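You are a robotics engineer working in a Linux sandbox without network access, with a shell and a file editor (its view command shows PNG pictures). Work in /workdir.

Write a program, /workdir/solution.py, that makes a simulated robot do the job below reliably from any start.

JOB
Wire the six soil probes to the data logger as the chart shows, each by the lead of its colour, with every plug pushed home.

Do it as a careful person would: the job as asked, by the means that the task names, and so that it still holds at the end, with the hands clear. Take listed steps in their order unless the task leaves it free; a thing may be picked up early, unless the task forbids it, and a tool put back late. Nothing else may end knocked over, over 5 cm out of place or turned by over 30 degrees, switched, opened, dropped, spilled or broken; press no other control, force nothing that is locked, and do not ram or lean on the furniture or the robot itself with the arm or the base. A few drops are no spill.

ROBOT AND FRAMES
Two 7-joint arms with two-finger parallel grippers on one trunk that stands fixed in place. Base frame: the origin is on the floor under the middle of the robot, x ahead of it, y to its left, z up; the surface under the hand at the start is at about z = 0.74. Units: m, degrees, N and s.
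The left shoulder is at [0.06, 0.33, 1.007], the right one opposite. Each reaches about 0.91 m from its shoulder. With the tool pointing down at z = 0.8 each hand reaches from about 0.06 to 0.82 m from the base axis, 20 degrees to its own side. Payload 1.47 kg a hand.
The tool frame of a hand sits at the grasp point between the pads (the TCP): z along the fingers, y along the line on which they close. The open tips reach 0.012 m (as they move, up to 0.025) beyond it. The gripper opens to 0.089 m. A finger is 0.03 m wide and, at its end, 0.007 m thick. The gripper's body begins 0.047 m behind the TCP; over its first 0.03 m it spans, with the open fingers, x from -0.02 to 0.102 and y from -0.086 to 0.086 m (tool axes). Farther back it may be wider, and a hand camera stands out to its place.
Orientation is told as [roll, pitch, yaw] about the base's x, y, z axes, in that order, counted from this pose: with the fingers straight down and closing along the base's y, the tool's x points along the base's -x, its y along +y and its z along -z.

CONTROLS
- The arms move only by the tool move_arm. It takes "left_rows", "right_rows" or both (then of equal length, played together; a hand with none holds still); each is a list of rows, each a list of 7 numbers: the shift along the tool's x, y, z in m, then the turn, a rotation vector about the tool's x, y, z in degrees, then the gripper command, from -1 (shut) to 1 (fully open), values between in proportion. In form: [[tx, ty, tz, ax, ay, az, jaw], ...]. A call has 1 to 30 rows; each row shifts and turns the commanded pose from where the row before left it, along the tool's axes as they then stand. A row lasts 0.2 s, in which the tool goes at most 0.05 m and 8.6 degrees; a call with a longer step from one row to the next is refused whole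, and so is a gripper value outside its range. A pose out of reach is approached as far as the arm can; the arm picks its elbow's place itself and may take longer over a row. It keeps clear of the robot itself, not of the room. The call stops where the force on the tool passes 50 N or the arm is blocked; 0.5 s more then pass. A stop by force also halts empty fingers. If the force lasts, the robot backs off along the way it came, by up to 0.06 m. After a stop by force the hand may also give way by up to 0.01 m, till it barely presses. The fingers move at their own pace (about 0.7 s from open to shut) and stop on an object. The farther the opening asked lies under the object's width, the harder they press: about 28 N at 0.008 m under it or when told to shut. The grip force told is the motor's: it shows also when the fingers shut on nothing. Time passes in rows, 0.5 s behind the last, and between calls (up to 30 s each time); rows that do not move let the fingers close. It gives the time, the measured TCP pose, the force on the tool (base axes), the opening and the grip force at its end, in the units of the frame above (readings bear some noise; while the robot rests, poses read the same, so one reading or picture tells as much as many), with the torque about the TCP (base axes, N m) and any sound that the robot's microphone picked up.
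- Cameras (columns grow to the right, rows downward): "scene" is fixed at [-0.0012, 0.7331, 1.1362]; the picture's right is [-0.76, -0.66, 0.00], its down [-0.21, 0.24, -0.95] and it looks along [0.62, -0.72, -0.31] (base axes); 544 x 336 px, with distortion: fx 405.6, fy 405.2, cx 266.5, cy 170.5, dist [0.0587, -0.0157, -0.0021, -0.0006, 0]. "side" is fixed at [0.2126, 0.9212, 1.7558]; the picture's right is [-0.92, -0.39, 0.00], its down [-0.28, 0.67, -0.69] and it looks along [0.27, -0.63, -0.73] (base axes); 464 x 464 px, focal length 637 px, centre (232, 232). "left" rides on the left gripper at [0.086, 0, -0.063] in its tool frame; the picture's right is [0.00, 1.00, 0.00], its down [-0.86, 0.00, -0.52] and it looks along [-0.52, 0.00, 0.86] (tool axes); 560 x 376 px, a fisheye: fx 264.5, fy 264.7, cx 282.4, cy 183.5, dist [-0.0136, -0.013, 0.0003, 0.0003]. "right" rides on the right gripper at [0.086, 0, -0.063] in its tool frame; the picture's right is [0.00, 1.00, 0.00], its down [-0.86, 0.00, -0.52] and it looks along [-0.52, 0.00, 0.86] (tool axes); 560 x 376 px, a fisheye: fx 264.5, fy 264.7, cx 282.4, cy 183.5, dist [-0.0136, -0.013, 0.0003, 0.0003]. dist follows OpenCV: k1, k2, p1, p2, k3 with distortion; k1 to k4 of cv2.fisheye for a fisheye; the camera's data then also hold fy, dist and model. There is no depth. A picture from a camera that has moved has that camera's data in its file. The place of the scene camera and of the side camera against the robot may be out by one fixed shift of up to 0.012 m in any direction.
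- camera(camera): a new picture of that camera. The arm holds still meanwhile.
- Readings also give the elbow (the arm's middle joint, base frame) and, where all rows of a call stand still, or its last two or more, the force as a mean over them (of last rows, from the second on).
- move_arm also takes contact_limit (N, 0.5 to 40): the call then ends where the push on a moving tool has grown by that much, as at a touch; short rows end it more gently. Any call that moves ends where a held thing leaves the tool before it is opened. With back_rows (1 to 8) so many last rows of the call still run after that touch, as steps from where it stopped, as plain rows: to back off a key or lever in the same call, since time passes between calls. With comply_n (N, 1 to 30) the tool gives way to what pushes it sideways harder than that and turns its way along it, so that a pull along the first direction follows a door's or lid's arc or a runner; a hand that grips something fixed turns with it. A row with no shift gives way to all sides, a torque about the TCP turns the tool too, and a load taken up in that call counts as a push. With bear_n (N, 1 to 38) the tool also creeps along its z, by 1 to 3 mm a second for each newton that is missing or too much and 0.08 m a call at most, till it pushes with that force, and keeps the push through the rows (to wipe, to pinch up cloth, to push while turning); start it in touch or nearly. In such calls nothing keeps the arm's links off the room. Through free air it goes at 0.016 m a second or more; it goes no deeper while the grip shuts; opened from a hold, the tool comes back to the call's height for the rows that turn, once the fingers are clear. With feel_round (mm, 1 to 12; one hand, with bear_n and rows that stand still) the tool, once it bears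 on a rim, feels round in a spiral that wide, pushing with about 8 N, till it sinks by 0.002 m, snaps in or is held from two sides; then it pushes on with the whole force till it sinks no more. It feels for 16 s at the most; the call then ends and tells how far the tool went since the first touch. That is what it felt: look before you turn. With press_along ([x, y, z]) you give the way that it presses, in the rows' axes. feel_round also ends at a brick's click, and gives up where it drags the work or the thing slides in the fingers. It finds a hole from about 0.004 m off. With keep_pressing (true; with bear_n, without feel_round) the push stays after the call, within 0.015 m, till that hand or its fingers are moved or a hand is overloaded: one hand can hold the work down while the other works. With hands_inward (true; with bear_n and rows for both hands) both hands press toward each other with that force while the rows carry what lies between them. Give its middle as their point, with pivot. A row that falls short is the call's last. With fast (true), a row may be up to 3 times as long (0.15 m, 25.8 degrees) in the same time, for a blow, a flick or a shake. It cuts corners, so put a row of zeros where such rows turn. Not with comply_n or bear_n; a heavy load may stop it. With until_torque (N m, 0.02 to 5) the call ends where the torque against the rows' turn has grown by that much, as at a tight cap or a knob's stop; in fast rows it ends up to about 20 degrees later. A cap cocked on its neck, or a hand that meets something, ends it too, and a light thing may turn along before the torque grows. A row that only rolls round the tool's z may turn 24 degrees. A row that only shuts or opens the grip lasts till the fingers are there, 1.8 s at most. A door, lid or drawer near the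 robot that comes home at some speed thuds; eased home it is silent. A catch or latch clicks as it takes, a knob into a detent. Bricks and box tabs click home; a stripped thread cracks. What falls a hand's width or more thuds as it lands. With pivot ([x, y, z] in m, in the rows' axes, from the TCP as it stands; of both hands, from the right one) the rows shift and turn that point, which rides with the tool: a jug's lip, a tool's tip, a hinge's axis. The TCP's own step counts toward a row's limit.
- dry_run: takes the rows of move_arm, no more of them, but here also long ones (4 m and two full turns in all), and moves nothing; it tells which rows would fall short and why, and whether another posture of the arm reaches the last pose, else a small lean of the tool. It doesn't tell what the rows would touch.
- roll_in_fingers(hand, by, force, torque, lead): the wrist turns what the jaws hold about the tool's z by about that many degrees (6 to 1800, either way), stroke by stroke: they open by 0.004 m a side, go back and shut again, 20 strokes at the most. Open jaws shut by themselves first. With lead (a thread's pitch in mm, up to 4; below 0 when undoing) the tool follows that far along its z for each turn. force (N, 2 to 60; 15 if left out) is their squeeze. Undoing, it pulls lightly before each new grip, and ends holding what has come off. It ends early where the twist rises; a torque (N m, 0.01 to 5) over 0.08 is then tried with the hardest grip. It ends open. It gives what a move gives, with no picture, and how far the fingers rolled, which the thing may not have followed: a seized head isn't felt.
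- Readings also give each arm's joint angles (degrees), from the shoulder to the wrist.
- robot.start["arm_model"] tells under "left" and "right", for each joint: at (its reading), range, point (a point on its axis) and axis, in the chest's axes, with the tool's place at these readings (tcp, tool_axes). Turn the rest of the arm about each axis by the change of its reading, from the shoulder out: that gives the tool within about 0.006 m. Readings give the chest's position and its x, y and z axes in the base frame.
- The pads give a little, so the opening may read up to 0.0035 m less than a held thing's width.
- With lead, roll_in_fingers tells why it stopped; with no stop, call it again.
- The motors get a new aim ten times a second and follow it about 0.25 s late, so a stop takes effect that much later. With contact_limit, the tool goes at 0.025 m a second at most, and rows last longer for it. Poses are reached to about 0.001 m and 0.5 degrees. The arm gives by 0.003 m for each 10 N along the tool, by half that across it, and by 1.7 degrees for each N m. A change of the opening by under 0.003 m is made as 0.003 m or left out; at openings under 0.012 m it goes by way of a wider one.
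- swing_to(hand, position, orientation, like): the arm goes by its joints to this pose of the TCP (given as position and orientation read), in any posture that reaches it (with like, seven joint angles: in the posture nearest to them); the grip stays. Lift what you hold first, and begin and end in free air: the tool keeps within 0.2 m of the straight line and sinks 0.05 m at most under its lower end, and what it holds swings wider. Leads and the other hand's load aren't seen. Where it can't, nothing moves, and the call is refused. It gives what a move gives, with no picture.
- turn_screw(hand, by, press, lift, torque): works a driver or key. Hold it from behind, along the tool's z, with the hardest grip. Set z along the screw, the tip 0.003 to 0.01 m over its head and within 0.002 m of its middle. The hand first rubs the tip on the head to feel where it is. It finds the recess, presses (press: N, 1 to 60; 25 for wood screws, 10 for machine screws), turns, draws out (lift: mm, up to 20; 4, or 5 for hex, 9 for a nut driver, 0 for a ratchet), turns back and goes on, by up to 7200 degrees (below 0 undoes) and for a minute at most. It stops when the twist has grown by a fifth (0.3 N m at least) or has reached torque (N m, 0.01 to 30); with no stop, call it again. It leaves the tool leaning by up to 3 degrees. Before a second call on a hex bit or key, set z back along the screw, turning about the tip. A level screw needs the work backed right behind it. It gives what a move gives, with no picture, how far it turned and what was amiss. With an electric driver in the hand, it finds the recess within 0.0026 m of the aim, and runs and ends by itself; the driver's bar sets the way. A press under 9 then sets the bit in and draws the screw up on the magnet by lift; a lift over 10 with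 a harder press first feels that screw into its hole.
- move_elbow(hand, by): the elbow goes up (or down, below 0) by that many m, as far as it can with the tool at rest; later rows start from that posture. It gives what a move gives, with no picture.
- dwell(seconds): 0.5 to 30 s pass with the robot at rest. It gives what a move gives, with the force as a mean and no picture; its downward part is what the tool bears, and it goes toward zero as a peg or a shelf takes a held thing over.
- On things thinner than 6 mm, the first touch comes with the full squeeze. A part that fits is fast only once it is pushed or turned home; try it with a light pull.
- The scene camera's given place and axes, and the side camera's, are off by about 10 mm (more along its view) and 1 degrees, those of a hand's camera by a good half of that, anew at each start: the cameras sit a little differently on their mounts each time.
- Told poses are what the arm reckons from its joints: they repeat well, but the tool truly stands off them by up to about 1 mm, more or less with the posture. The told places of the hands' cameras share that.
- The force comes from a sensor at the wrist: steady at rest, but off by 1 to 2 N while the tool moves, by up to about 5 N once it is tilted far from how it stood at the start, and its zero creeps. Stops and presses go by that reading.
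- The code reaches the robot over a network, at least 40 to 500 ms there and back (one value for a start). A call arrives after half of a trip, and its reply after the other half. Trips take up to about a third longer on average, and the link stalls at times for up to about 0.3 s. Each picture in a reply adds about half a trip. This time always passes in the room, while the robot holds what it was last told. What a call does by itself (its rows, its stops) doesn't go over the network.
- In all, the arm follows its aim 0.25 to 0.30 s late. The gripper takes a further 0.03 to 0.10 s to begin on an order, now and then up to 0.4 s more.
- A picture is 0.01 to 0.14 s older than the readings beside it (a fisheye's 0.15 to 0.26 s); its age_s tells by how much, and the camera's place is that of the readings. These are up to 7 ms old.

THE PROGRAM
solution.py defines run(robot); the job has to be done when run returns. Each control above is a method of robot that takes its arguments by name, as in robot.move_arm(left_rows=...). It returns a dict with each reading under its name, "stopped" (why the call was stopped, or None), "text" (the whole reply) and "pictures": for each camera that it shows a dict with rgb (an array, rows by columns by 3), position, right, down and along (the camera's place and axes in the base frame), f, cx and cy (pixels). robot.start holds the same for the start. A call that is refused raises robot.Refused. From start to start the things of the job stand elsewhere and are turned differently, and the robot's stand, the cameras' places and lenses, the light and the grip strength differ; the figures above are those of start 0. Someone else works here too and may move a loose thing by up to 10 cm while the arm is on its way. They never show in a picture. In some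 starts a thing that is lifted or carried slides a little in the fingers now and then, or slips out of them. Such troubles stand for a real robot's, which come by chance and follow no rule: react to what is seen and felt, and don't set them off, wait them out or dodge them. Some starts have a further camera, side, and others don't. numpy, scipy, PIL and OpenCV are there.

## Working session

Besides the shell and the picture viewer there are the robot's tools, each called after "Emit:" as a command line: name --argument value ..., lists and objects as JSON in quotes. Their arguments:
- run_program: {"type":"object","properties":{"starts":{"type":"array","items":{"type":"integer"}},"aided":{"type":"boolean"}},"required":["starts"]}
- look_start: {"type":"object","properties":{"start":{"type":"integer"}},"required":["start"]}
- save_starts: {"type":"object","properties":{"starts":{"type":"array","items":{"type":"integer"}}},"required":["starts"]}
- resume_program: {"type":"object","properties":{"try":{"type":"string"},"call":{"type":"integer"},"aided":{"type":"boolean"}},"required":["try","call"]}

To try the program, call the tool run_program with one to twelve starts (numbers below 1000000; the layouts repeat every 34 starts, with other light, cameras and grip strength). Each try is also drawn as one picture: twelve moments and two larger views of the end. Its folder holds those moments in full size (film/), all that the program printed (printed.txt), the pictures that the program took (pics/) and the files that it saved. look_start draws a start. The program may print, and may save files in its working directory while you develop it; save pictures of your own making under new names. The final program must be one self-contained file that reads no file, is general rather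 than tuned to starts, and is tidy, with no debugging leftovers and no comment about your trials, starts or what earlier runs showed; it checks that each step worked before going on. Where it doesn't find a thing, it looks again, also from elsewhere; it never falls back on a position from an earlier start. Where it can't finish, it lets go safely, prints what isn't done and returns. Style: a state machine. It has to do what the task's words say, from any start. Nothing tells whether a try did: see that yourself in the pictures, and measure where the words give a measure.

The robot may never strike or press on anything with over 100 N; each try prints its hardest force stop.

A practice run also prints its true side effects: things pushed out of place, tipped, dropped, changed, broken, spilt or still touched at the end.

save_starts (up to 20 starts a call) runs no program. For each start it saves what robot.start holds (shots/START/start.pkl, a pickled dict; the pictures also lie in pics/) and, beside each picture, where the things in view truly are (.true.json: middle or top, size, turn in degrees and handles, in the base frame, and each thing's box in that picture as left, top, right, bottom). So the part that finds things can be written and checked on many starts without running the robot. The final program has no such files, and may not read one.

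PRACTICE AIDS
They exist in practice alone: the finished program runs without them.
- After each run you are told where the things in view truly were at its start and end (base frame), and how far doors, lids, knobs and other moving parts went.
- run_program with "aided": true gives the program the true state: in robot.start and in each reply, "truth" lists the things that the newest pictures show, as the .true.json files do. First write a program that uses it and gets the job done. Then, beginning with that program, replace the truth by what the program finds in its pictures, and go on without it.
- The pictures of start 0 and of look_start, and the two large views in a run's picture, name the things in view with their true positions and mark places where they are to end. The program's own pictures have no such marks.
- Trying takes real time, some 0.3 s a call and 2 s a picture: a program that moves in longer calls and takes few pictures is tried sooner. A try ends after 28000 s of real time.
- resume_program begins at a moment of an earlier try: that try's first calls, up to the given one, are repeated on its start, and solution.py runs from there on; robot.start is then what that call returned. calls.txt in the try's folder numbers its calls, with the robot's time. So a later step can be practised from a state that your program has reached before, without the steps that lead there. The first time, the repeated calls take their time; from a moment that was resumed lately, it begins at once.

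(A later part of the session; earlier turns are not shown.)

```bash
cd /workdir && cat src/p5*.py
```

```text
# ---------------------------------------------------------------- the arms

FULL_GAP = 0.0888
TRAVEL_Z = 0.93
TO_AND_FRO = np.array([1, 1, -1, -1, -1, -1, 1, 1]) / 2


@dataclass(frozen=True)
class Posture:
    """A side for the elbow: its swivel, the span that counts as this side, and joint angles in degrees."""
    swivel: float
    span: tuple
    joints: tuple


ELBOW_IN = Posture(-60 * DEG, (-85 * DEG, -42 * DEG), (106, 52, -98, 106, 50, 86))
ELBOW_OUT = Posture(10 * DEG, (-6 * DEG, 35 * DEG), (25, 5, 5, 111, 0, 66))
ELBOW_UP = {  # the right elbow stays a little inward, as the wall is close on that side
    "right": Posture(-25 * DEG, (-42 * DEG, -14 * DEG), (107, 18, -83, 110, 19, 68)), "left": ELBOW_OUT}


class Kinematics:
    """Where the elbow and the wrist stand for a pose of the tool.

    The swivel tells the elbow's place round the line from shoulder to wrist: 0 is on top, below 0 inward.
    """

    def __init__(self, start, hand):
        model = start["arm_model"][hand]
        points, axes = np.array(model["point"]), unit(np.array(model["axis"]))
        self.side = 1 if hand == "left" else -1
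        self.shoulder = points[0] + start["chest position"]
        self.upper_arm, self.forearm = norm(points[3] - points[0]), norm(points[4] - points[3])
        self.crank = np.arccos(abs(unit(points[4] - points[3]) @ axes[4]))
        self.hand_length = abs((model["tcp"] - points[4]) @ axes[6])
        self.hand_offset = norm(np.cross(model["tcp"] - points[4], axes[6]))

    def azimuth(self, place):
        return np.arctan2(place[1] - self.shoulder[1], place[0] - self.shoulder[0])

    def solve(self, place, axes, swivel):
        """The last joint's angle, the distance from shoulder to wrist, and the elbow's place."""
        fingers = axes[:, 2]
        top = place - self.hand_length * fingers - self.shoulder
        offset = unit(top)
        for _ in range(8):
            wrist = top - self.hand_offset * offset
            line, stretch = unit(wrist), norm(wrist)
            outward = unit(np.array([-line[1], line[0], 0]))
            bulge = np.cos(swivel) * np.cross(line, outward) + np.sin(swivel) * self.side * outward
            bend = np.arccos(np.clip((stretch ** 2 + self.forearm ** 2 - self.upper_arm ** 2)
                                     / (2 * stretch * self.forearm), -1, 1))
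            ahead = np.cos(bend + self.crank) * line - np.sin(bend + self.crank) * bulge
            offset = unit(ahead - (ahead @ fingers) * fingers)
        elbow = self.shoulder + wrist - self.forearm * (np.cos(bend) * line - np.sin(bend) * bulge)
        return -self.side * np.arctan2(offset @ axes[:, 1], -offset @ axes[:, 0]) % (2 * np.pi) - np.pi, stretch, elbow

    def within_reach(self, place, axes):
        """The place, drawn in toward the shoulder as far as it takes to get there with ease."""
        inward = unit(at_height(self.shoulder - place, 0))
        while self.solve(place, axes, 0)[1] > 0.6:
            place = place + 0.01 * inward
        return place

    def whole_turns(self, start, start_joint, goal, goal_joint):
        """The whole turns that the wrist's stop adds to the short way from one pose to another."""
        short_way = wrap(attitude_angles(goal[1])[0] - attitude_angles(start[1])[0])
        sweep = self.azimuth(goal[0]) - self.azimuth(start[0])
        return round((self.side * (goal_joint - start_joint) + sweep - short_way) / (2 * np.pi))


class Arm:
    """One arm with its gripper and camera. `readings` is shared by both arms and kept up to date."""

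    def __init__(self, robot, hand, readings):
        self.robot, self.hand, self.readings = robot, hand, readings
        self.model = Kinematics(robot.start, hand)
        self.side = self.model.side
        self.jaw = 1.0
        self.mount, self.grey = np.zeros(6), np.zeros(3)
        self.heard, self.jammed = "", False
        self.free_force = np.zeros(3)  # what the sensor last read in free air
        self.aim = self.pose  # the commanded pose; the measured one scatters round it

    def _read(self, name):
        return np.array(self.readings[f"{self.hand}_{name}"], float)

    @property
    def place(self):
        return self._read("position")

    @property
    def axes(self):
        return Rotation.from_euler("xyz", self._read("orientation"), degrees=True).as_matrix() @ FINGERS_DOWN

    @property
    def pose(self):
        return self.place, self.axes

    @property
    def joints(self):
        return np.radians(self._read("joint angles"))

    @property
    def swivel(self):
        pose, elbow = self.pose, self._read("elbow")
        return min(np.arange(-100, 90, 5) * DEG, key=lambda swivel: norm(self.model.solve(*pose, swivel)[2] - elbow))

    @property
    def force(self):
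        return self._read("contact_force")

    @property
    def tug(self):
        """The force with which something draws the hand aside or down."""
        return np.minimum(self.force - self.free_force, [np.inf, np.inf, 0])

    @property
    def torque(self):
        return self._read("wrist_torque")

    @property
    def gap(self):
        return float(self._read("finger_gap"))

    def _call(self, control, **arguments):
        """Returns whether the control ran to its end."""
        try:
            reply = control(**arguments)
        except self.robot.Refused as refusal:
            raise Trouble(f"the {self.hand} arm refused a move ({refusal})") from refusal
        self.readings.update(reply)
        self.heard += "".join(line for line in reply["text"].splitlines() if line.startswith("heard"))
        return not reply["stopped"]

    def play(self, steps, rest=0, **options):
        """Runs steps (shift and turn in the tool's axes), then rests. False if it was stopped."""
        rows = [[*map(float, step), self.jaw] for step in [*steps, *np.zeros((rest, 6))]]
        ended = all(self._call(self.robot.move_arm, **{f"{self.hand}_rows": rows[i:i + 30]}, **options)
                    for i in range(0, len(rows), 30))
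        place, axes = self.aim
        for step in steps:
            place, axes = place + axes @ step[:3], axes @ Rotation.from_rotvec(step[3:], degrees=True).as_matrix()
        trust = 0.25 if ended and self.is_at(place, axes, 0.002) else 1.0
        turn = Rotation.from_matrix(self.axes @ axes.T).as_rotvec()
        self.aim = place + trust * (self.place - place), Rotation.from_rotvec(trust * turn).as_matrix() @ axes
        return ended

    def steps(self, *poses, stride=0.04):
        """Steps through the poses, each turn going the short way."""
        place, angles, steps = self.aim[0], attitude_angles(self.aim[1]), []
        for goal, axes in poses:
            change = wrap(attitude_angles(axes) - angles)
            count = int(max(1, np.ceil(norm(goal - place) / stride), np.ceil(np.abs(change).sum() / (8.4 * DEG))))
            for i in range(count):
                before, after = (attitude(*(angles + change * k / count)) for k in (i, i + 1))
                steps.append([*(goal - place) @ before / count,
                              *Rotation.from_matrix(before.T @ after).as_rotvec(degrees=True)])
            place, angles = goal, angles + change
        return steps

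    def angle_to(self, axes):
        return Rotation.from_matrix(self.axes.T @ axes).magnitude()

    def is_at(self, place, axes, within=0.006):
        return norm(self.place - place) < within and self.angle_to(axes) < 3 * DEG

    def move(self, *poses, stride=0.04, rest=0, **options):
        """Goes through the poses and checks that it got to the last."""
        if not self.play(self.steps(*poses, stride=stride), rest, **options):
            raise Trouble(f"the {self.hand} arm was stopped on its way")
        if not self.is_at(*poses[-1]):
            self.play(self.steps(poses[-1], stride=stride), rest, **options)
        self.jammed = not self.is_at(*poses[-1])
        if self.jammed:
            raise Trouble(f"the {self.hand} arm fell short of its goal")

    def feel_toward(self, place, force, stride):
        """Creeps toward a place. Returns whether it touched something on the way."""
        return not self.play(self.steps((place, self.aim[1]), stride=stride), contact_limit=force)

    def shift(self, by, **options):
        self.move((self.aim[0] + by, self.aim[1]), **options)

    def press(self, along, force, **options):
        """Pushes along a direction with a force, as told by the sensor."""
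        self.play(options.pop("steps", []), bear_n=float(force), press_along=(along @ self.axes).tolist(), **options)
        self.aim = self.pose

    def twist(self, point, along, force, swing, shift, turn):
        """Pushes along a line through the point while it swings to and fro about that line.

        Meanwhile the point also makes the shift and the turn. The swing and the turn are in degrees.
        """
        axes, count = self.axes, len(TO_AND_FRO)
        steps = [[*shift / count @ axes, *(share * swing * along + turn / count) @ axes] for share in TO_AND_FRO]
        self.press(along, force, steps=steps, pivot=((point - self.place) @ axes).tolist())

    def set_gap(self, gap):
        """Returns whether the fingers got there, or to a thing between them, with no stop."""
        jaw, self.jaw = self.jaw, 2 * gap / FULL_GAP - 1
        return (jaw == self.jaw and abs(self.gap - gap) < 0.002) or self.play([], rest=1)

    def rise(self, spread=FULL_GAP):
        """Lifts the empty hand gently, as a lead may hang on a finger. Spread fingers let it drop."""
        for gap in (0.05, 0.065, 0.065) if self.place[2] < TRAVEL_Z - 0.02 else ():
            top = self.model.within_reach(at_height(self.place, TRAVEL_Z), self.axes)
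            if norm(self.tug) < 2 and not self.feel_toward(top, 3, 0.006) and norm(self.tug) < 2:
                self.set_gap(spread)
                return
            self.feel_toward(self.place + 0.015 * self.tug / max(norm(self.tug), 2) - [0.01, 0, 0], 3, 0.004)
            self.set_gap(gap)
        if self.place[2] < TRAVEL_Z - 0.02:
            self.free_force = self.force
            raise Trouble(f"something holds the {self.hand} hand down")

    def travel(self, place, axes, rest=0):
        """Takes the empty hand to a pose in free air, turning the way that its wrist allows."""
        self.rise()
        last_joint = self.model.solve(place, axes, self.swivel)[0]
        turns = self.model.whole_turns(self.pose, self.joints[6], (place, axes), last_joint)
        way = poses_between(self.pose, (place, axes), 7, turns)[1:-1]
        self.move(*[(self.model.within_reach(*pose), pose[1]) for pose in way], (place, axes), rest=rest)
        self.free_force = self.force

    def take_posture(self, posture, last_joint):
        """Swings the empty hand to a place in free air where the elbow can change sides."""
        self.rise()
        clear = np.array([min(self.place[0], 0.46), self.place[1], max(self.place[2], 0.99)])  # of the tall planters
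        self.play(self.steps((self.model.within_reach(clear, self.axes), self.axes)))
        place = np.array([0.48, 0.08 * self.side, 0.98])
        last_joint = np.clip(last_joint, -135 * DEG, 135 * DEG)
        turn = last_joint - self.model.solve(place, attitude(0), posture.swivel)[0]
        axes, like = attitude(self.side * turn), [*posture.joints, last_joint / DEG]
        orientation = Rotation.from_matrix(axes @ FINGERS_DOWN).as_euler("xyz", degrees=True)
        if not self._call(self.robot.swing_to, hand=self.hand, position=place.tolist(),
                          orientation=orientation.tolist(), like=[float(angle) for angle in like]):
            self.aim = self.pose
            raise Trouble(f"the {self.hand} arm was stopped in a swing")
        self.aim = place, axes

    def go(self, posture, place, axes, rest=0):
        """Takes the empty hand to a pose, with the elbow on the posture's side. In a long turn the elbow may stray."""
        for first in (True, False):
            if not posture.span[0] <= self.swivel <= posture.span[1] or self.jammed:
                self.take_posture(posture, self.model.solve(place, axes, posture.swivel)[0])
            elif not first:
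                break
            self.travel(place, axes, rest)

    def park(self, place):
        """Takes the empty hand out of the other's way. The right elbow goes inward, away from the wall."""
        axes = attitude(self.model.azimuth(place) - self.side * np.sign(self.joints[6]) * 45 * DEG)
        self.go(ELBOW_IN if self.hand == "right" else ELBOW_OUT, place, axes)

    def look(self):
        return View(self.robot.camera(camera=self.hand)["pictures"][self.hand], self.hand, self.mount, self.grey)
```

```bash
cd /workdir && cat src/p7*.py | sed -n 1,290p
```

```text
# ---------------------------------------------------------------- the job

SURVEY_STATIONS = [  # from the logger: back and to the arm's own side; then height, lean and outward yaw
    (0.10, 0.00, 1.05, 48, 0), (0.18, 0.00, 0.95, 45, 0), (0.17, 0.02, 0.92, 20, 25), (0.16, 0.17, 0.93, 35, 20),
    (0.14, 0.12, 0.92, 0, 10), (0.17, 0.13, 0.94, -20, 20), (0.17, 0.03, 0.92, 0, 50), (0.20, 0.03, 0.94, -10, 85)]
TABLE_STATIONS = SURVEY_STATIONS[4:]
STATION_SHIFTS = np.array([[0, 0, 0], [-0.03, 0.05, 0.02], [0.02, -0.04, 0.01]])
EMPTY_GAP, FIRM_GAP = 0.0015, 0.0115  # what the gripper reads: at most when empty, at least with the barrel well inside
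POKES = np.array(  # to the right and up
    [[0, 0.5], [0, 2.7], [0, -1.7], [2.2, 0.5], [-2.2, 0.5], [0, 4.9], [0, -3.9], [0, 0.5]]) / 1000
HELD_SWING = 6  # degrees
SAFE_DEPTH = 0.0095  # a pin that is less deep in its socket may fall out
MOST_TROUBLES, MOST_STEPS, MOST_REGRIPS, MOST_RETRIES = 40, 500, 7, 3


class State(Enum):
    SURVEY = auto()    # find the boxes, read the chart, find the plugs
    PLAN = auto()      # choose the next plug, its socket and the arm
    SEARCH = auto()    # look for plugs that are missing
    LOOK = auto()      # see the plug afresh from above
    RAKE = auto()      # draw it away from a box
    GRIP = auto()
    PUT_DOWN = auto()  # lay it where it can be gripped better
    CARRY = auto()
    AIM = auto()       # measure the socket's place
    FEEL = auto()      # find the hole with the pin
    PUSH = auto()
    REGRIP = auto()    # take the plug anew where it sticks in its socket
    HOLD = auto()      # press the logger down with the other hand
    RELEASE = auto()
    RECOVER = auto()
    INSPECT = auto()
    RETRY = auto()
    FINISH = auto()
    REPORT = auto()
    END = auto()


class Job:
    """The state machine. The method of a state's name does its step and returns the next state."""

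    def __init__(self, robot):
        readings = dict(robot.start)
        self.arms = {hand: Arm(robot, hand, readings) for hand in HANDS}
        self.arm = self.arms["left"]  # the arm at work
        self.holder = None  # the other arm while it holds the logger down; else it is parked
        self.middle = np.array([0.62, 0.05, TABLE_Z])  # where the work centres, until the logger is found
        self.bench = self.route = self.first_boxes = None
        self.held = None  # the plug in the hand's frame
        self.overhead = None  # the last view of the plug from above
        self.unloaded = None  # the force and the torque that the sensor reads just before the pin touches
        self.pokes = []  # the places round the socket that are still to be tried
        self.failed = None  # the state that ran into the last trouble
        self.snagged = self.logger_slides = False
        self.steps = self.troubles = self.searches = self.regrips = self.retries = 0

    def step(self, state):
        self.steps += 1
        left = min(MOST_STEPS - self.steps, MOST_TROUBLES - self.troubles)
        if left < (0 if self.held is None else -10) and state is not State.REPORT:
            state = State.FINISH
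        try:
            return getattr(self, state.name.lower())()
        except Trouble as trouble:
            print(f"{state.name}: {trouble}")
            self.troubles, self.failed, self.snagged = self.troubles + 1, state, isinstance(trouble, Snag)
            return State.REPORT if state is State.FINISH else State.RECOVER

    # ------------------------------------------------------------ looking about

    def engage(self, arm, posture, place, axes, rest=0):
        """Brings an empty hand to a pose in free air, with the other hand out of its way."""
        if arm is not self.arm:
            self.arm.park(parking(self.arm.side, self.middle))
            self.arm = arm
        arm.go(posture, place, axes, rest)

    def tour(self, arm, stations, shift):
        """The views from these stations."""
        for number, (back, aside, z, lean, yaw) in enumerate(stations):
            place = at_height(self.middle + [-back, arm.side * aside, 0], z) + shift
            least = arm.side * arm.model.azimuth(place) + (45 if arm.hand == "right" else 30) * DEG
            axes = attitude(arm.side * max(yaw * DEG, least), lean * DEG)
            place = arm.model.within_reach(place, axes)
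            if number == 0:
                self.engage(arm, ELBOW_UP[arm.hand], place, axes, rest=3)
            else:
                arm.travel(place, axes, rest=3)
            yield arm.look()

    def find_the_boxes(self):
        arm, boxes, views = self.arms["right"], {}, []
        for x, y in ((0.45, 0.04), (0.43, 0.14), (0.45, -0.06), (0.39, 0.08), (0.50, 0.0)):
            self.engage(arm, ELBOW_UP["right"], np.array([x, y, 1.0]), attitude(0, 45 * DEG), rest=3)
            views.append(arm.look())
            loggers = find_boxes(views[-1], "logger")
            if loggers:
                self.middle = boxes.setdefault(LOGGER, loggers[0]).middle
                for planter in find_boxes(views[-1], "planter"):
                    boxes.setdefault(LOGGER + (1 if planter.middle[1] < self.middle[1] else -1), planter)
            if len(boxes) == 3:
                return [boxes[i] for i in range(3)], views
        raise Trouble("the logger and the planters are not all in sight")

    def survey(self):
        boxes, chart_views = self.find_the_boxes()
        shift = STATION_SHIFTS[self.troubles % len(STATION_SHIFTS)]
        tours = {hand: list(self.tour(arm, SURVEY_STATIONS, shift)) for hand, arm in self.arms.items()}
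        views = chart_views + tours["right"] + tours["left"]
        boxes, mounts, misses = calibrate(views, boxes)
        if np.median(np.concatenate(misses)) > 0.6:
            raise Trouble("the views of the sockets don't agree")
        points = table_grid(boxes)[::4, ::4]
        for hand, arm in self.arms.items():
            table = np.vstack([view.sample(points)[open_table(view, points, boxes)] for view in tours[hand]])
            arm.mount, arm.grey = mounts[hand], np.median(np.log(table + 6), 0)
        for view in views:
            view.grey = self.arms[view.hand].grey
        for box in boxes:
            box.labels = learn_labels(views, box)
        sockets = read_chart(chart_views + [view for tour in tours.values() for view in tour[:2]], boxes)
        if sockets is None:
            raise Trouble("the chart can't be read")
        self.bench, self.first_boxes = Bench(self.arms, boxes, sockets), list(boxes)
        plugs = [plug for tour in tours.values() for view in tour[-len(TABLE_STATIONS):]
                 for plug in self.bench.update(view)]
        self.bench.front = min([plug.middle[0] for plug in plugs if plug.score > 0.85], default=self.bench.front) + 0.04
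        return State.PLAN

    def search(self):
        if self.searches >= 2 * len(STATION_SHIFTS):
            return State.FINISH
        arm = self.arm if self.searches % 2 == 0 else self.arms[HANDS[self.arm.hand == HANDS[0]]]
        shift = STATION_SHIFTS[self.searches // 2]
        self.searches += 1
        for view in self.tour(arm, TABLE_STATIONS, shift):
            if self.bench.update(view):
                break
        return State.PLAN

    def track(self, number):
        """Measures a box's place anew. Returns how far it has moved, and the view."""
        arm, box, filled = self.arm, self.bench.boxes[number], self.bench.filled(number)
        for step in (np.zeros(3), 0.025 * (UP - box.inward + box.across), 0.025 * (UP - box.inward - 2 * box.across)):
            if step.any():
                arm.shift(step, rest=3, contact_limit=6)
            view = arm.look()
            found = track_box(view, box, filled) or track_box(view, search_box(view, box), filled)
            if found:
                self.bench.place_box(number, found)
                return norm(found.sockets - box.sockets).max(), view
        raise Trouble(f"the sockets of a {box.kind} are not in sight")

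    # ------------------------------------------------------------ on the table

    def plan(self):
        if all(socket.done for socket in self.bench.sockets):
            return State.INSPECT
        self.route = self.bench.next_route()
        if self.route is None:
            return State.SEARCH
        self.bench.attempts[self.route.plug.colour] += 1
        return State.LOOK

    def look(self):
        bench, route = self.bench, self.route
        place, axes = route.pose
        place = route.arm.model.within_reach(at_height(place, TRAVEL_Z), axes)
        self.engage(route.arm, route.posture, place, axes, rest=3)
        bench.stance = route.arm, route.posture
        self.arm.set_gap(GRIP_GAP)
        self.overhead = self.arm.look()
        bench.forget(route.plug)
        plug = min((plug for plug in bench.update(self.overhead)
                    if plug.colour == route.plug.colour and norm(plug.middle - route.plug.middle) < 0.025),
                   key=lambda plug: norm(plug.middle - route.plug.middle) - 0.02 * plug.score, default=route.plug)
        unseen = plug is route.plug
        plug, *_ = plugs = [fit_plug([self.overhead], seen, np.array([0.01, 0.01, 0.0005, 0.3, 0.02]))
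                            for seen in [plug, *bench.neighbours(plug)]]
        if unseen and (plug.score < 0.6 or norm(plug.middle - route.plug.middle) > 0.006):
            return State.PLAN
        for fitted in plugs:
            if fitted.score > 0.5:
                bench.note(bench.resting(fitted))
        self.route = bench.route(bench.resting(plug), route.socket)
        if self.route is None or (self.route.cost > route.cost + RELAY_COST and bench.attempts[plug.colour] < 3):
            return State.PLAN
        if bench.stance != (self.route.arm, self.route.posture) or self.arm.angle_to(self.route.pose[1]) > 35 * DEG:
            return State.LOOK
        return State.GRIP if self.route.grip else State.RAKE

    def rake(self):
        arm, (place, axes) = self.arm, self.route.pose
        arm.move((place + 0.018 * UP - 0.1 * axes[:, 2], axes))
        arm.set_gap(0)
        arm.move((place + 0.018 * UP, axes), contact_limit=4)
        arm.feel_toward(place + 0.0015 * UP, 3, 0.0015)
        arm.feel_toward(arm.aim[0] + self.route.stroke, 6, 0.003)
        arm.rise()
        self.bench.missed_places.append(fingertips(place, axes))
        self.bench.forget(self.route.plug)
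        self.bench.note(replace(self.route.plug, middle=self.route.plug.middle + 0.03 * unit(self.route.stroke)))
        return State.PLAN

    def grip(self):
        bench, route, arm = self.bench, self.route, self.arm
        plug, (place, axes) = route.plug, route.pose
        arm.move((place - 0.1 * axes[:, 2], axes))
        arm.move((place - 0.04 * axes[:, 2], axes), rest=2, contact_limit=6)
        if not route.grip.on_lead:
            plug = bench.resting(fit_plug([self.overhead, arm.look()], plug, np.array([0.005, 0.005, 0.001, 0.2, 0.05])))
            if plug.score < 0.4 or norm(plug.middle - route.plug.middle) > 0.006:
                raise Trouble(f"the {plug.colour} plug is not where it was")
        if not self.close_on(*bench.grip_pose(plug, route.grip)):
            raise Trouble(f"the fingers don't get the {plug.colour} plug alone")
        bench.forget(plug)
        held = plug.seen_from(arm.place, hand_frame(arm.axes))
        self.held = replace(held, middle=held.middle * [1, 0, 1], yaw=0.0)
        arm.shift(0.0025 * UP)
        covered = plug.clutter[(PLUG_SPAN > -route.grip.ahead) & (PLUG_SPAN < 28)].max(initial=0) > 0.5
        if covered and not route.grip.on_lead:
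            self.haul([(arm.place - 0.035 * heading(plug.yaw), arm.axes)])
        if route.spot is not None:
            return State.PUT_DOWN
        if arm.gap < FIRM_GAP or (held.middle - 0.009 * held.axis)[2] < -FINGER_DEPTH:
            raise Trouble(f"the {plug.colour} plug is not held well enough to be pushed")
        return State.CARRY

    def close_on(self, place, axes):
        """Feels down to the table round a plug and shuts the fingers. Returns whether they hold one thing."""
        arm, back, (least, most) = self.arm, -axes[:, 2], self.route.grip.gaps
        arm.move((place + 0.018 * back, axes), contact_limit=6)
        if not arm.feel_toward(place + 0.006 * back, 4, 0.002):
            arm.feel_toward(place - 0.003 * back, 4, 0.0008)
        arm.shift(0.0007 * UP)
        if arm.place[2] - place[2] > 0.006:
            return False
        closed = arm.set_gap(0)
        if closed and arm.gap > most:  # a lead that lies beside the plug may be caught too
            arm.set_gap(GRIP_GAP)
            arm.move((place + 0.0045 * UP, axes))
            closed = arm.set_gap(0)
        return closed and least < arm.gap < most

    def check_hold(self):
        if self.arm.gap < (self.route.grip.gaps[0] if self.route.spot is None else EMPTY_GAP):
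            raise Trouble(f"the {self.held.colour} plug has slipped out of the fingers")

    def haul(self, poses):
        """Carries the plug so slowly that a lead which draws taut stops the hand before it shifts a box."""
        arm, passed = self.arm, [self.arm.pose]
        for pose in poses:
            for _ in range(3):
                arrived = arm.play(arm.steps(pose, stride=0.003), contact_limit=4) and arm.is_at(*pose)
                self.check_hold()
                if arrived or norm(arm.tug) > 2.2:
                    break
            if not arrived or norm(arm.tug) > 3.5:
                arm.move(*passed[:-3:-1], stride=0.004, contact_limit=10)
                raise Snag(f"the hand with the {self.held.colour} plug is held back")
            passed.append(pose)

    def put_down(self):
        bench, arm, spot = self.bench, self.arm, self.route.spot
        bench.used_spots.append(spot)
        place, axes = bench.grip_pose(spot, replace(self.route.grip, aside=0))
        self.haul(bench.carry_path(arm.pose, (place + 0.015 * UP, axes)))
        arm.feel_toward(place + 0.001 * UP, 3, 0.001)
        arm.set_gap(GRIP_GAP)
        self.held = None
        bench.note(spot)
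        self.route = bench.route(spot, self.route.socket)
        return State.LOOK if self.route else State.PLAN

    # ------------------------------------------------------------ into the socket

    def socket_pose(self, depth):
        return self.bench.socket_pose(self.route.socket, self.held, self.route.twist.roll, depth)

    @property
    def box(self):
        return self.bench.boxes[self.route.socket.box]

    @property
    def offset(self):
        """How far the socket lies to the right of its box's middle."""
        return (self.bench.place_of(self.route.socket) - self.box.middle) @ self.box.across

    @property
    def box_is_astray(self):
```

```bash
cd /workdir && cat src/p7*.py | sed -n 290,560p
```

```text
    def box_is_astray(self):
        """Whether the box has been shifted or turned as far as it may be."""
        first = self.first_boxes[self.route.socket.box]
        return norm(self.box.centre - first.centre) > 0.04 or abs(self.box.yaw - first.yaw) > 22 * DEG

    @property
    def needs_holding(self):
        return self.route.socket.box == LOGGER and self.logger_slides and self.holder is None

    def pin(self):
        """The tip of the held plug."""
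        return self.arm.place + hand_frame(self.arm.axes) @ self.held.tip

    def depth(self):
        """How deep the pin is in its socket, if the plug still sits in the fingers as it was gripped."""
        return (self.pin() - self.bench.place_of(self.route.socket)) @ self.box.inward

    def lookout(self):
        """The pose from which the hand sees the plug that it is to push on."""
        place, axes = self.route.pose
        return place + 0.045 * UP - 0.03 * self.box.inward, axes

    def carry(self):
        place, axes = self.socket_pose(-STANDOFF)
        self.haul(self.bench.carry_path(self.arm.pose, (place + 0.055 * UP, axes)))
        self.arm.play([], rest=2)
        return State.AIM

    def aim(self):
        self.pokes, self.regrips = list(POKES), 0
        return State.CARRY if self.track(self.route.socket.box)[0] > 0.012 else State.FEEL

    def feel(self):
        """Pokes for the hole, gently, and never so far that the fingers could reach the box."""
        arm, box = self.arm, self.box
        place, axes = self.socket_pose(-0.004)
        arm.move(self.socket_pose(-STANDOFF), (place, axes), rest=2, contact_limit=6)
        self.unloaded = arm.force, arm.torque
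        while self.pokes:
            self.check_hold()
            right, up = self.pokes.pop(0)
            start, arm.aim = place + right * box.across + up * UP, arm.pose
            arm.play(arm.steps((start, axes), (start + 0.012 * box.inward, axes), stride=0.001), contact_limit=6)
            if self.pin_is_caught():
                return State.PUSH
            arm.shift(-(self.depth() + 0.005) * box.inward)
        self.bench.missed_sockets.append((self.route.socket, *self.bench.stance))
        raise Trouble(f"the {self.held.colour} plug doesn't find its socket")

    def pin_is_caught(self):
        """A pin that is in the hole doesn't follow the hand sideways."""
        arm, box = self.arm, self.box
        outward, before = np.copysign(1, self.offset) * box.across, arm.force
        arm.play(arm.steps((arm.aim[0] - 0.0032 * outward - 0.0007 * box.inward, arm.aim[1]), stride=0.002), rest=2)
        load = arm.force - self.unloaded[0]
        return max(load @ outward, (arm.force - before) @ outward) > 1.5 + 0.15 * max(0, -load @ box.inward)

    def push(self):
        """Pushes till the plug snaps home. Twisted to and fro, it goes in with less force than would shift the box.

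        The farther a socket lies from its box's middle, the less force it takes to turn the box away.
        So the pin also bears down, and toward the middle.
        """
        arm, box = self.arm, self.box
        offset, swing = (0, HELD_SWING) if self.holder else (self.offset, self.route.twist.swing)
        most, wanted = 16.5 - 45 * abs(offset), 40 * offset * box.across + 3 * UP
        forces, deepest = np.linspace(most - 2.5, most, 5), PIN_LENGTH + 0.001
        if self.needs_holding:
            forces, deepest = (4.5, 7, 9), SAFE_DEPTH
        arm.heard, least = "", self.depth() + 0.001
        for force in forces:
            self.check_hold()
            mouth = self.pin() - self.depth() * box.inward
            load = arm.force - self.unloaded[0]
            moment = arm.torque - self.unloaded[1] - np.cross(mouth - arm.place, load)
            shift, turn = (part - (part @ box.inward) * box.inward for part in ((load - wanted) / 3000, 8 * moment))
            arm.twist(mouth, box.inward, force - self.unloaded[0] @ box.inward, swing,
                      np.clip(shift, -0.0015, 0.0015), np.clip(turn, -0.6, 0.6))
            if "snap" in arm.heard:
                return State.RELEASE
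            if self.regrips == 0 and self.depth() < min(least, 0.006):  # the pin has only caught on the socket's rim
                arm.shift(-0.008 * box.inward)
                return State.FEEL
            if self.depth() > deepest:
                break
        return State.REGRIP

    def regrip(self):
        """A plug that is slow to go in creeps back in the fingers, till they would touch the box."""
        bench, arm, socket = self.bench, self.arm, self.route.socket
        self.regrips += 1
        if arm.jaw == -1:
            self.draw_back()
        socket.done, self.held = True, None
        moved, view = self.track(socket.box)
        self.logger_slides |= socket.box == LOGGER and moved > 0.0035
        plug = bench.stuck(view, socket)
        if plug is None and not bench.is_bare(view, socket):
            arm.shift(0.02 * (UP - self.box.inward), rest=3)
            plug = bench.stuck(arm.look(), socket)
        if plug is None:
            socket.done, self.searches = False, 0
            raise Trouble(f"the {socket.colour} plug has fallen off its socket")
        depth = (plug.tip - bench.place_of(socket)) @ self.box.inward
        hangs = depth < 0.005
        if self.regrips > MOST_REGRIPS or self.box_is_astray:
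            bench.missed_sockets.append((socket, *bench.stance))
            raise Trouble(f"the {socket.colour} plug doesn't go home")
        if self.needs_holding and not hangs:
            return State.HOLD
        socket.done, self.held = False, second_hold(socket, self.route.grip.lean)
        place, axes = self.socket_pose(depth)
        arm.move((place - 0.03 * axes[:, 2], axes), (place + 0.005 * hangs * axes[:, 2], axes), rest=2, contact_limit=4)
        self.unloaded = arm.force, arm.torque
        arm.set_gap(0)
        if hangs:
            raise Trouble(f"the {socket.colour} plug only hangs in its socket")
        return State.PUSH

    def hold(self):
        """Once it has been shifted, the logger slides under the push. Then the other hand presses it on the table."""
        bench, socket = self.bench, self.route.socket
        right, left = self.arms.values()
        pusher, holder = (right, left) if self.offset > 0 else (left, right)
        route = bench.push_route(pusher, socket)
        if route is None:
            raise Trouble(f"the {pusher.hand} arm doesn't reach the {socket.colour} plug in its socket")
        self.route, bench.stance = route, (pusher, route.posture)
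        touch, axes = bench.holding_pose(holder, route)
        over = {pusher: (route.posture, at_height(self.lookout()[0], TRAVEL_Z), route.pose[1]),
                holder: (ELBOW_UP[holder.hand], touch - 0.08 * axes[:, 2], axes)}
        posture, place, turned = over[left]
        self.engage(left, posture, left.model.within_reach(place + [0, 0.2, 0], turned), turned)
        self.arm, self.holder = pusher, holder
        left.set_gap(GRIP_GAP)
        right.go(*over[right])
        right.set_gap(GRIP_GAP)
        left.move((place, turned))
        holder.set_gap(0)
        holder.move((touch + 0.015 * UP, axes), contact_limit=4)
        if not holder.feel_toward(touch - 0.006 * UP, 3, 0.002):
            raise Trouble("the fingers don't find the logger's top")
        for force in (12, 30, 30, 30):
            sideways = at_height(holder.force - 0.25 * force * self.box.inward, 0)  # the fingers also draw it back
            holder.press(-UP, force, steps=[[*sideways / 9000 @ holder.axes, 0, 0, 0]] * 3, rest=1, keep_pressing=True)
        pusher.move(self.lookout(), rest=2)
        return State.REGRIP

    def free_the_logger(self):
        """Ends the holding. The left hand is parked and the right one stays at work."""
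        if self.holder:
            right, left = self.arms.values()
            self.holder.aim = self.holder.pose
            self.holder.shift(0.02 * UP)
            for arm in (right, left):
                arm.rise(spread=GRIP_GAP)
            left.move((left.model.within_reach(left.place + [0, 0.2, 0], left.axes), left.axes))
            left.park(parking(left.side, self.middle))
            self.arm, self.holder = right, None

    def draw_back(self):
        """Takes the fingers off a plug in a socket, to where the camera sees the box."""
        arm, inward = self.arm, self.box.inward
        arm.set_gap(GRIP_GAP)
        place, axes = arm.aim = arm.pose
        arm.move((place - 0.003 * inward, axes), (place - 0.045 * axes[:, 2] - 0.023 * inward, axes), rest=2)

    def release(self):
        socket = self.route.socket
        self.held, socket.done, socket.home, self.searches = None, True, True, 0
        self.bench.attempts[socket.colour] = 0
        self.draw_back()
        self.track(socket.box)
        self.free_the_logger()
        return State.PLAN

    # ------------------------------------------------------------ setbacks and the end

    def let_go(self):
        """Opens the fingers and takes the hands up into free air."""
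        if self.arm.jaw == -1:
            self.arm.set_gap(GRIP_GAP)
        if self.held:
            self.held, self.searches = None, 0
        self.free_the_logger()
        self.arm.rise()

    def recover(self):
        """Lays down what the hand still holds, and looks at the table again."""
        bench, arm, route = self.bench, self.arm, self.route
        arm.aim = arm.pose
        if self.failed in (State.LOOK, State.RAKE, State.GRIP) or self.snagged:
            bench.missed_places.append(fingertips(*route.pose))
        at_socket = self.failed in (State.FEEL, State.PUSH, State.REGRIP)
        if self.held and at_socket and arm.gap < EMPTY_GAP:
            return State.REGRIP
        if self.held and arm.jaw == -1 and arm.gap > EMPTY_GAP:
            if at_socket and self.holder:
                return State.REGRIP
            if at_socket:
                arm.move(self.socket_pose(-2 * STANDOFF), contact_limit=8)
            if self.failed not in (State.PUT_DOWN, State.RECOVER) and not self.snagged:
                plug = Plug(route.plug.colour, at_height(arm.place, route.plug.middle[2]), attitude_angles(arm.axes)[0])
                relay = bench.relay_route([replace(route, plug=plug, pose=arm.pose)], route.socket)
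                self.route = replace(route, spot=relay.spot if relay else route.plug)
                return State.PUT_DOWN
            arm.feel_toward(at_height(arm.place, bench.table_z + FINGER_DEPTH), 4, 0.003)
        self.let_go()
        if bench is None:
            return State.SURVEY
        bench.update(self.arm.look())
        return State.PLAN

    def inspect(self):
        """Looks whether every plug is still in its socket."""
        bench = self.bench
        for number in (0, 1, 2) if self.arm.hand == "left" else (2, 1, 0):
            box = bench.boxes[number]
            arm = self.arm if number == LOGGER else self.arms["left" if number < LOGGER else "right"]
            place = at_height(box.middle - 0.11 * box.inward, TRAVEL_Z)
            axes = attitude(arm.model.azimuth(place) + arm.side * 45 * DEG, 20 * DEG)
            self.engage(arm, ELBOW_UP[arm.hand], arm.model.within_reach(place, axes), axes, rest=3)
            view = self.track(number)[1]
            for socket in bench.sockets:
                if socket.box == number and bench.is_bare(view, socket):
                    socket.done = socket.home = False
        return State.RETRY if all(socket.done for socket in bench.sockets) else State.PLAN

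    def retry(self):
        """Goes back to a plug that sticks in its socket but was not heard to snap home."""
        bench = self.bench
        self.route = route = cheapest(bench.push_route(arm, socket) for socket in bench.sockets if not socket.home
                                      for arm in self.arms.values())
        if route is None or self.retries == MOST_RETRIES:
            return State.FINISH
        self.retries, self.regrips, bench.stance = self.retries + 1, 0, (route.arm, route.posture)
        place, axes = self.lookout()
        self.engage(route.arm, route.posture, at_height(place, TRAVEL_Z), axes)
        self.arm.set_gap(GRIP_GAP)
        self.arm.move((place, axes), rest=2)
        return State.REGRIP

    def finish(self):
        self.let_go()
        self.arm.park(parking(self.arm.side, self.middle))
        return State.REPORT

    def report(self):
        if self.bench is None:
            print("Not done: no probe is wired.")
        else:
            for socket in self.bench.sockets:
                if not socket.home:
                    print(f"Not done: the {socket.colour} plug is not home in its {self.bench.boxes[socket.box].kind}.")
        return State.END


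def run(robot):
    job, state = Job(robot), State.SURVEY
    while state is not State.END:
        state = job.step(state)
```

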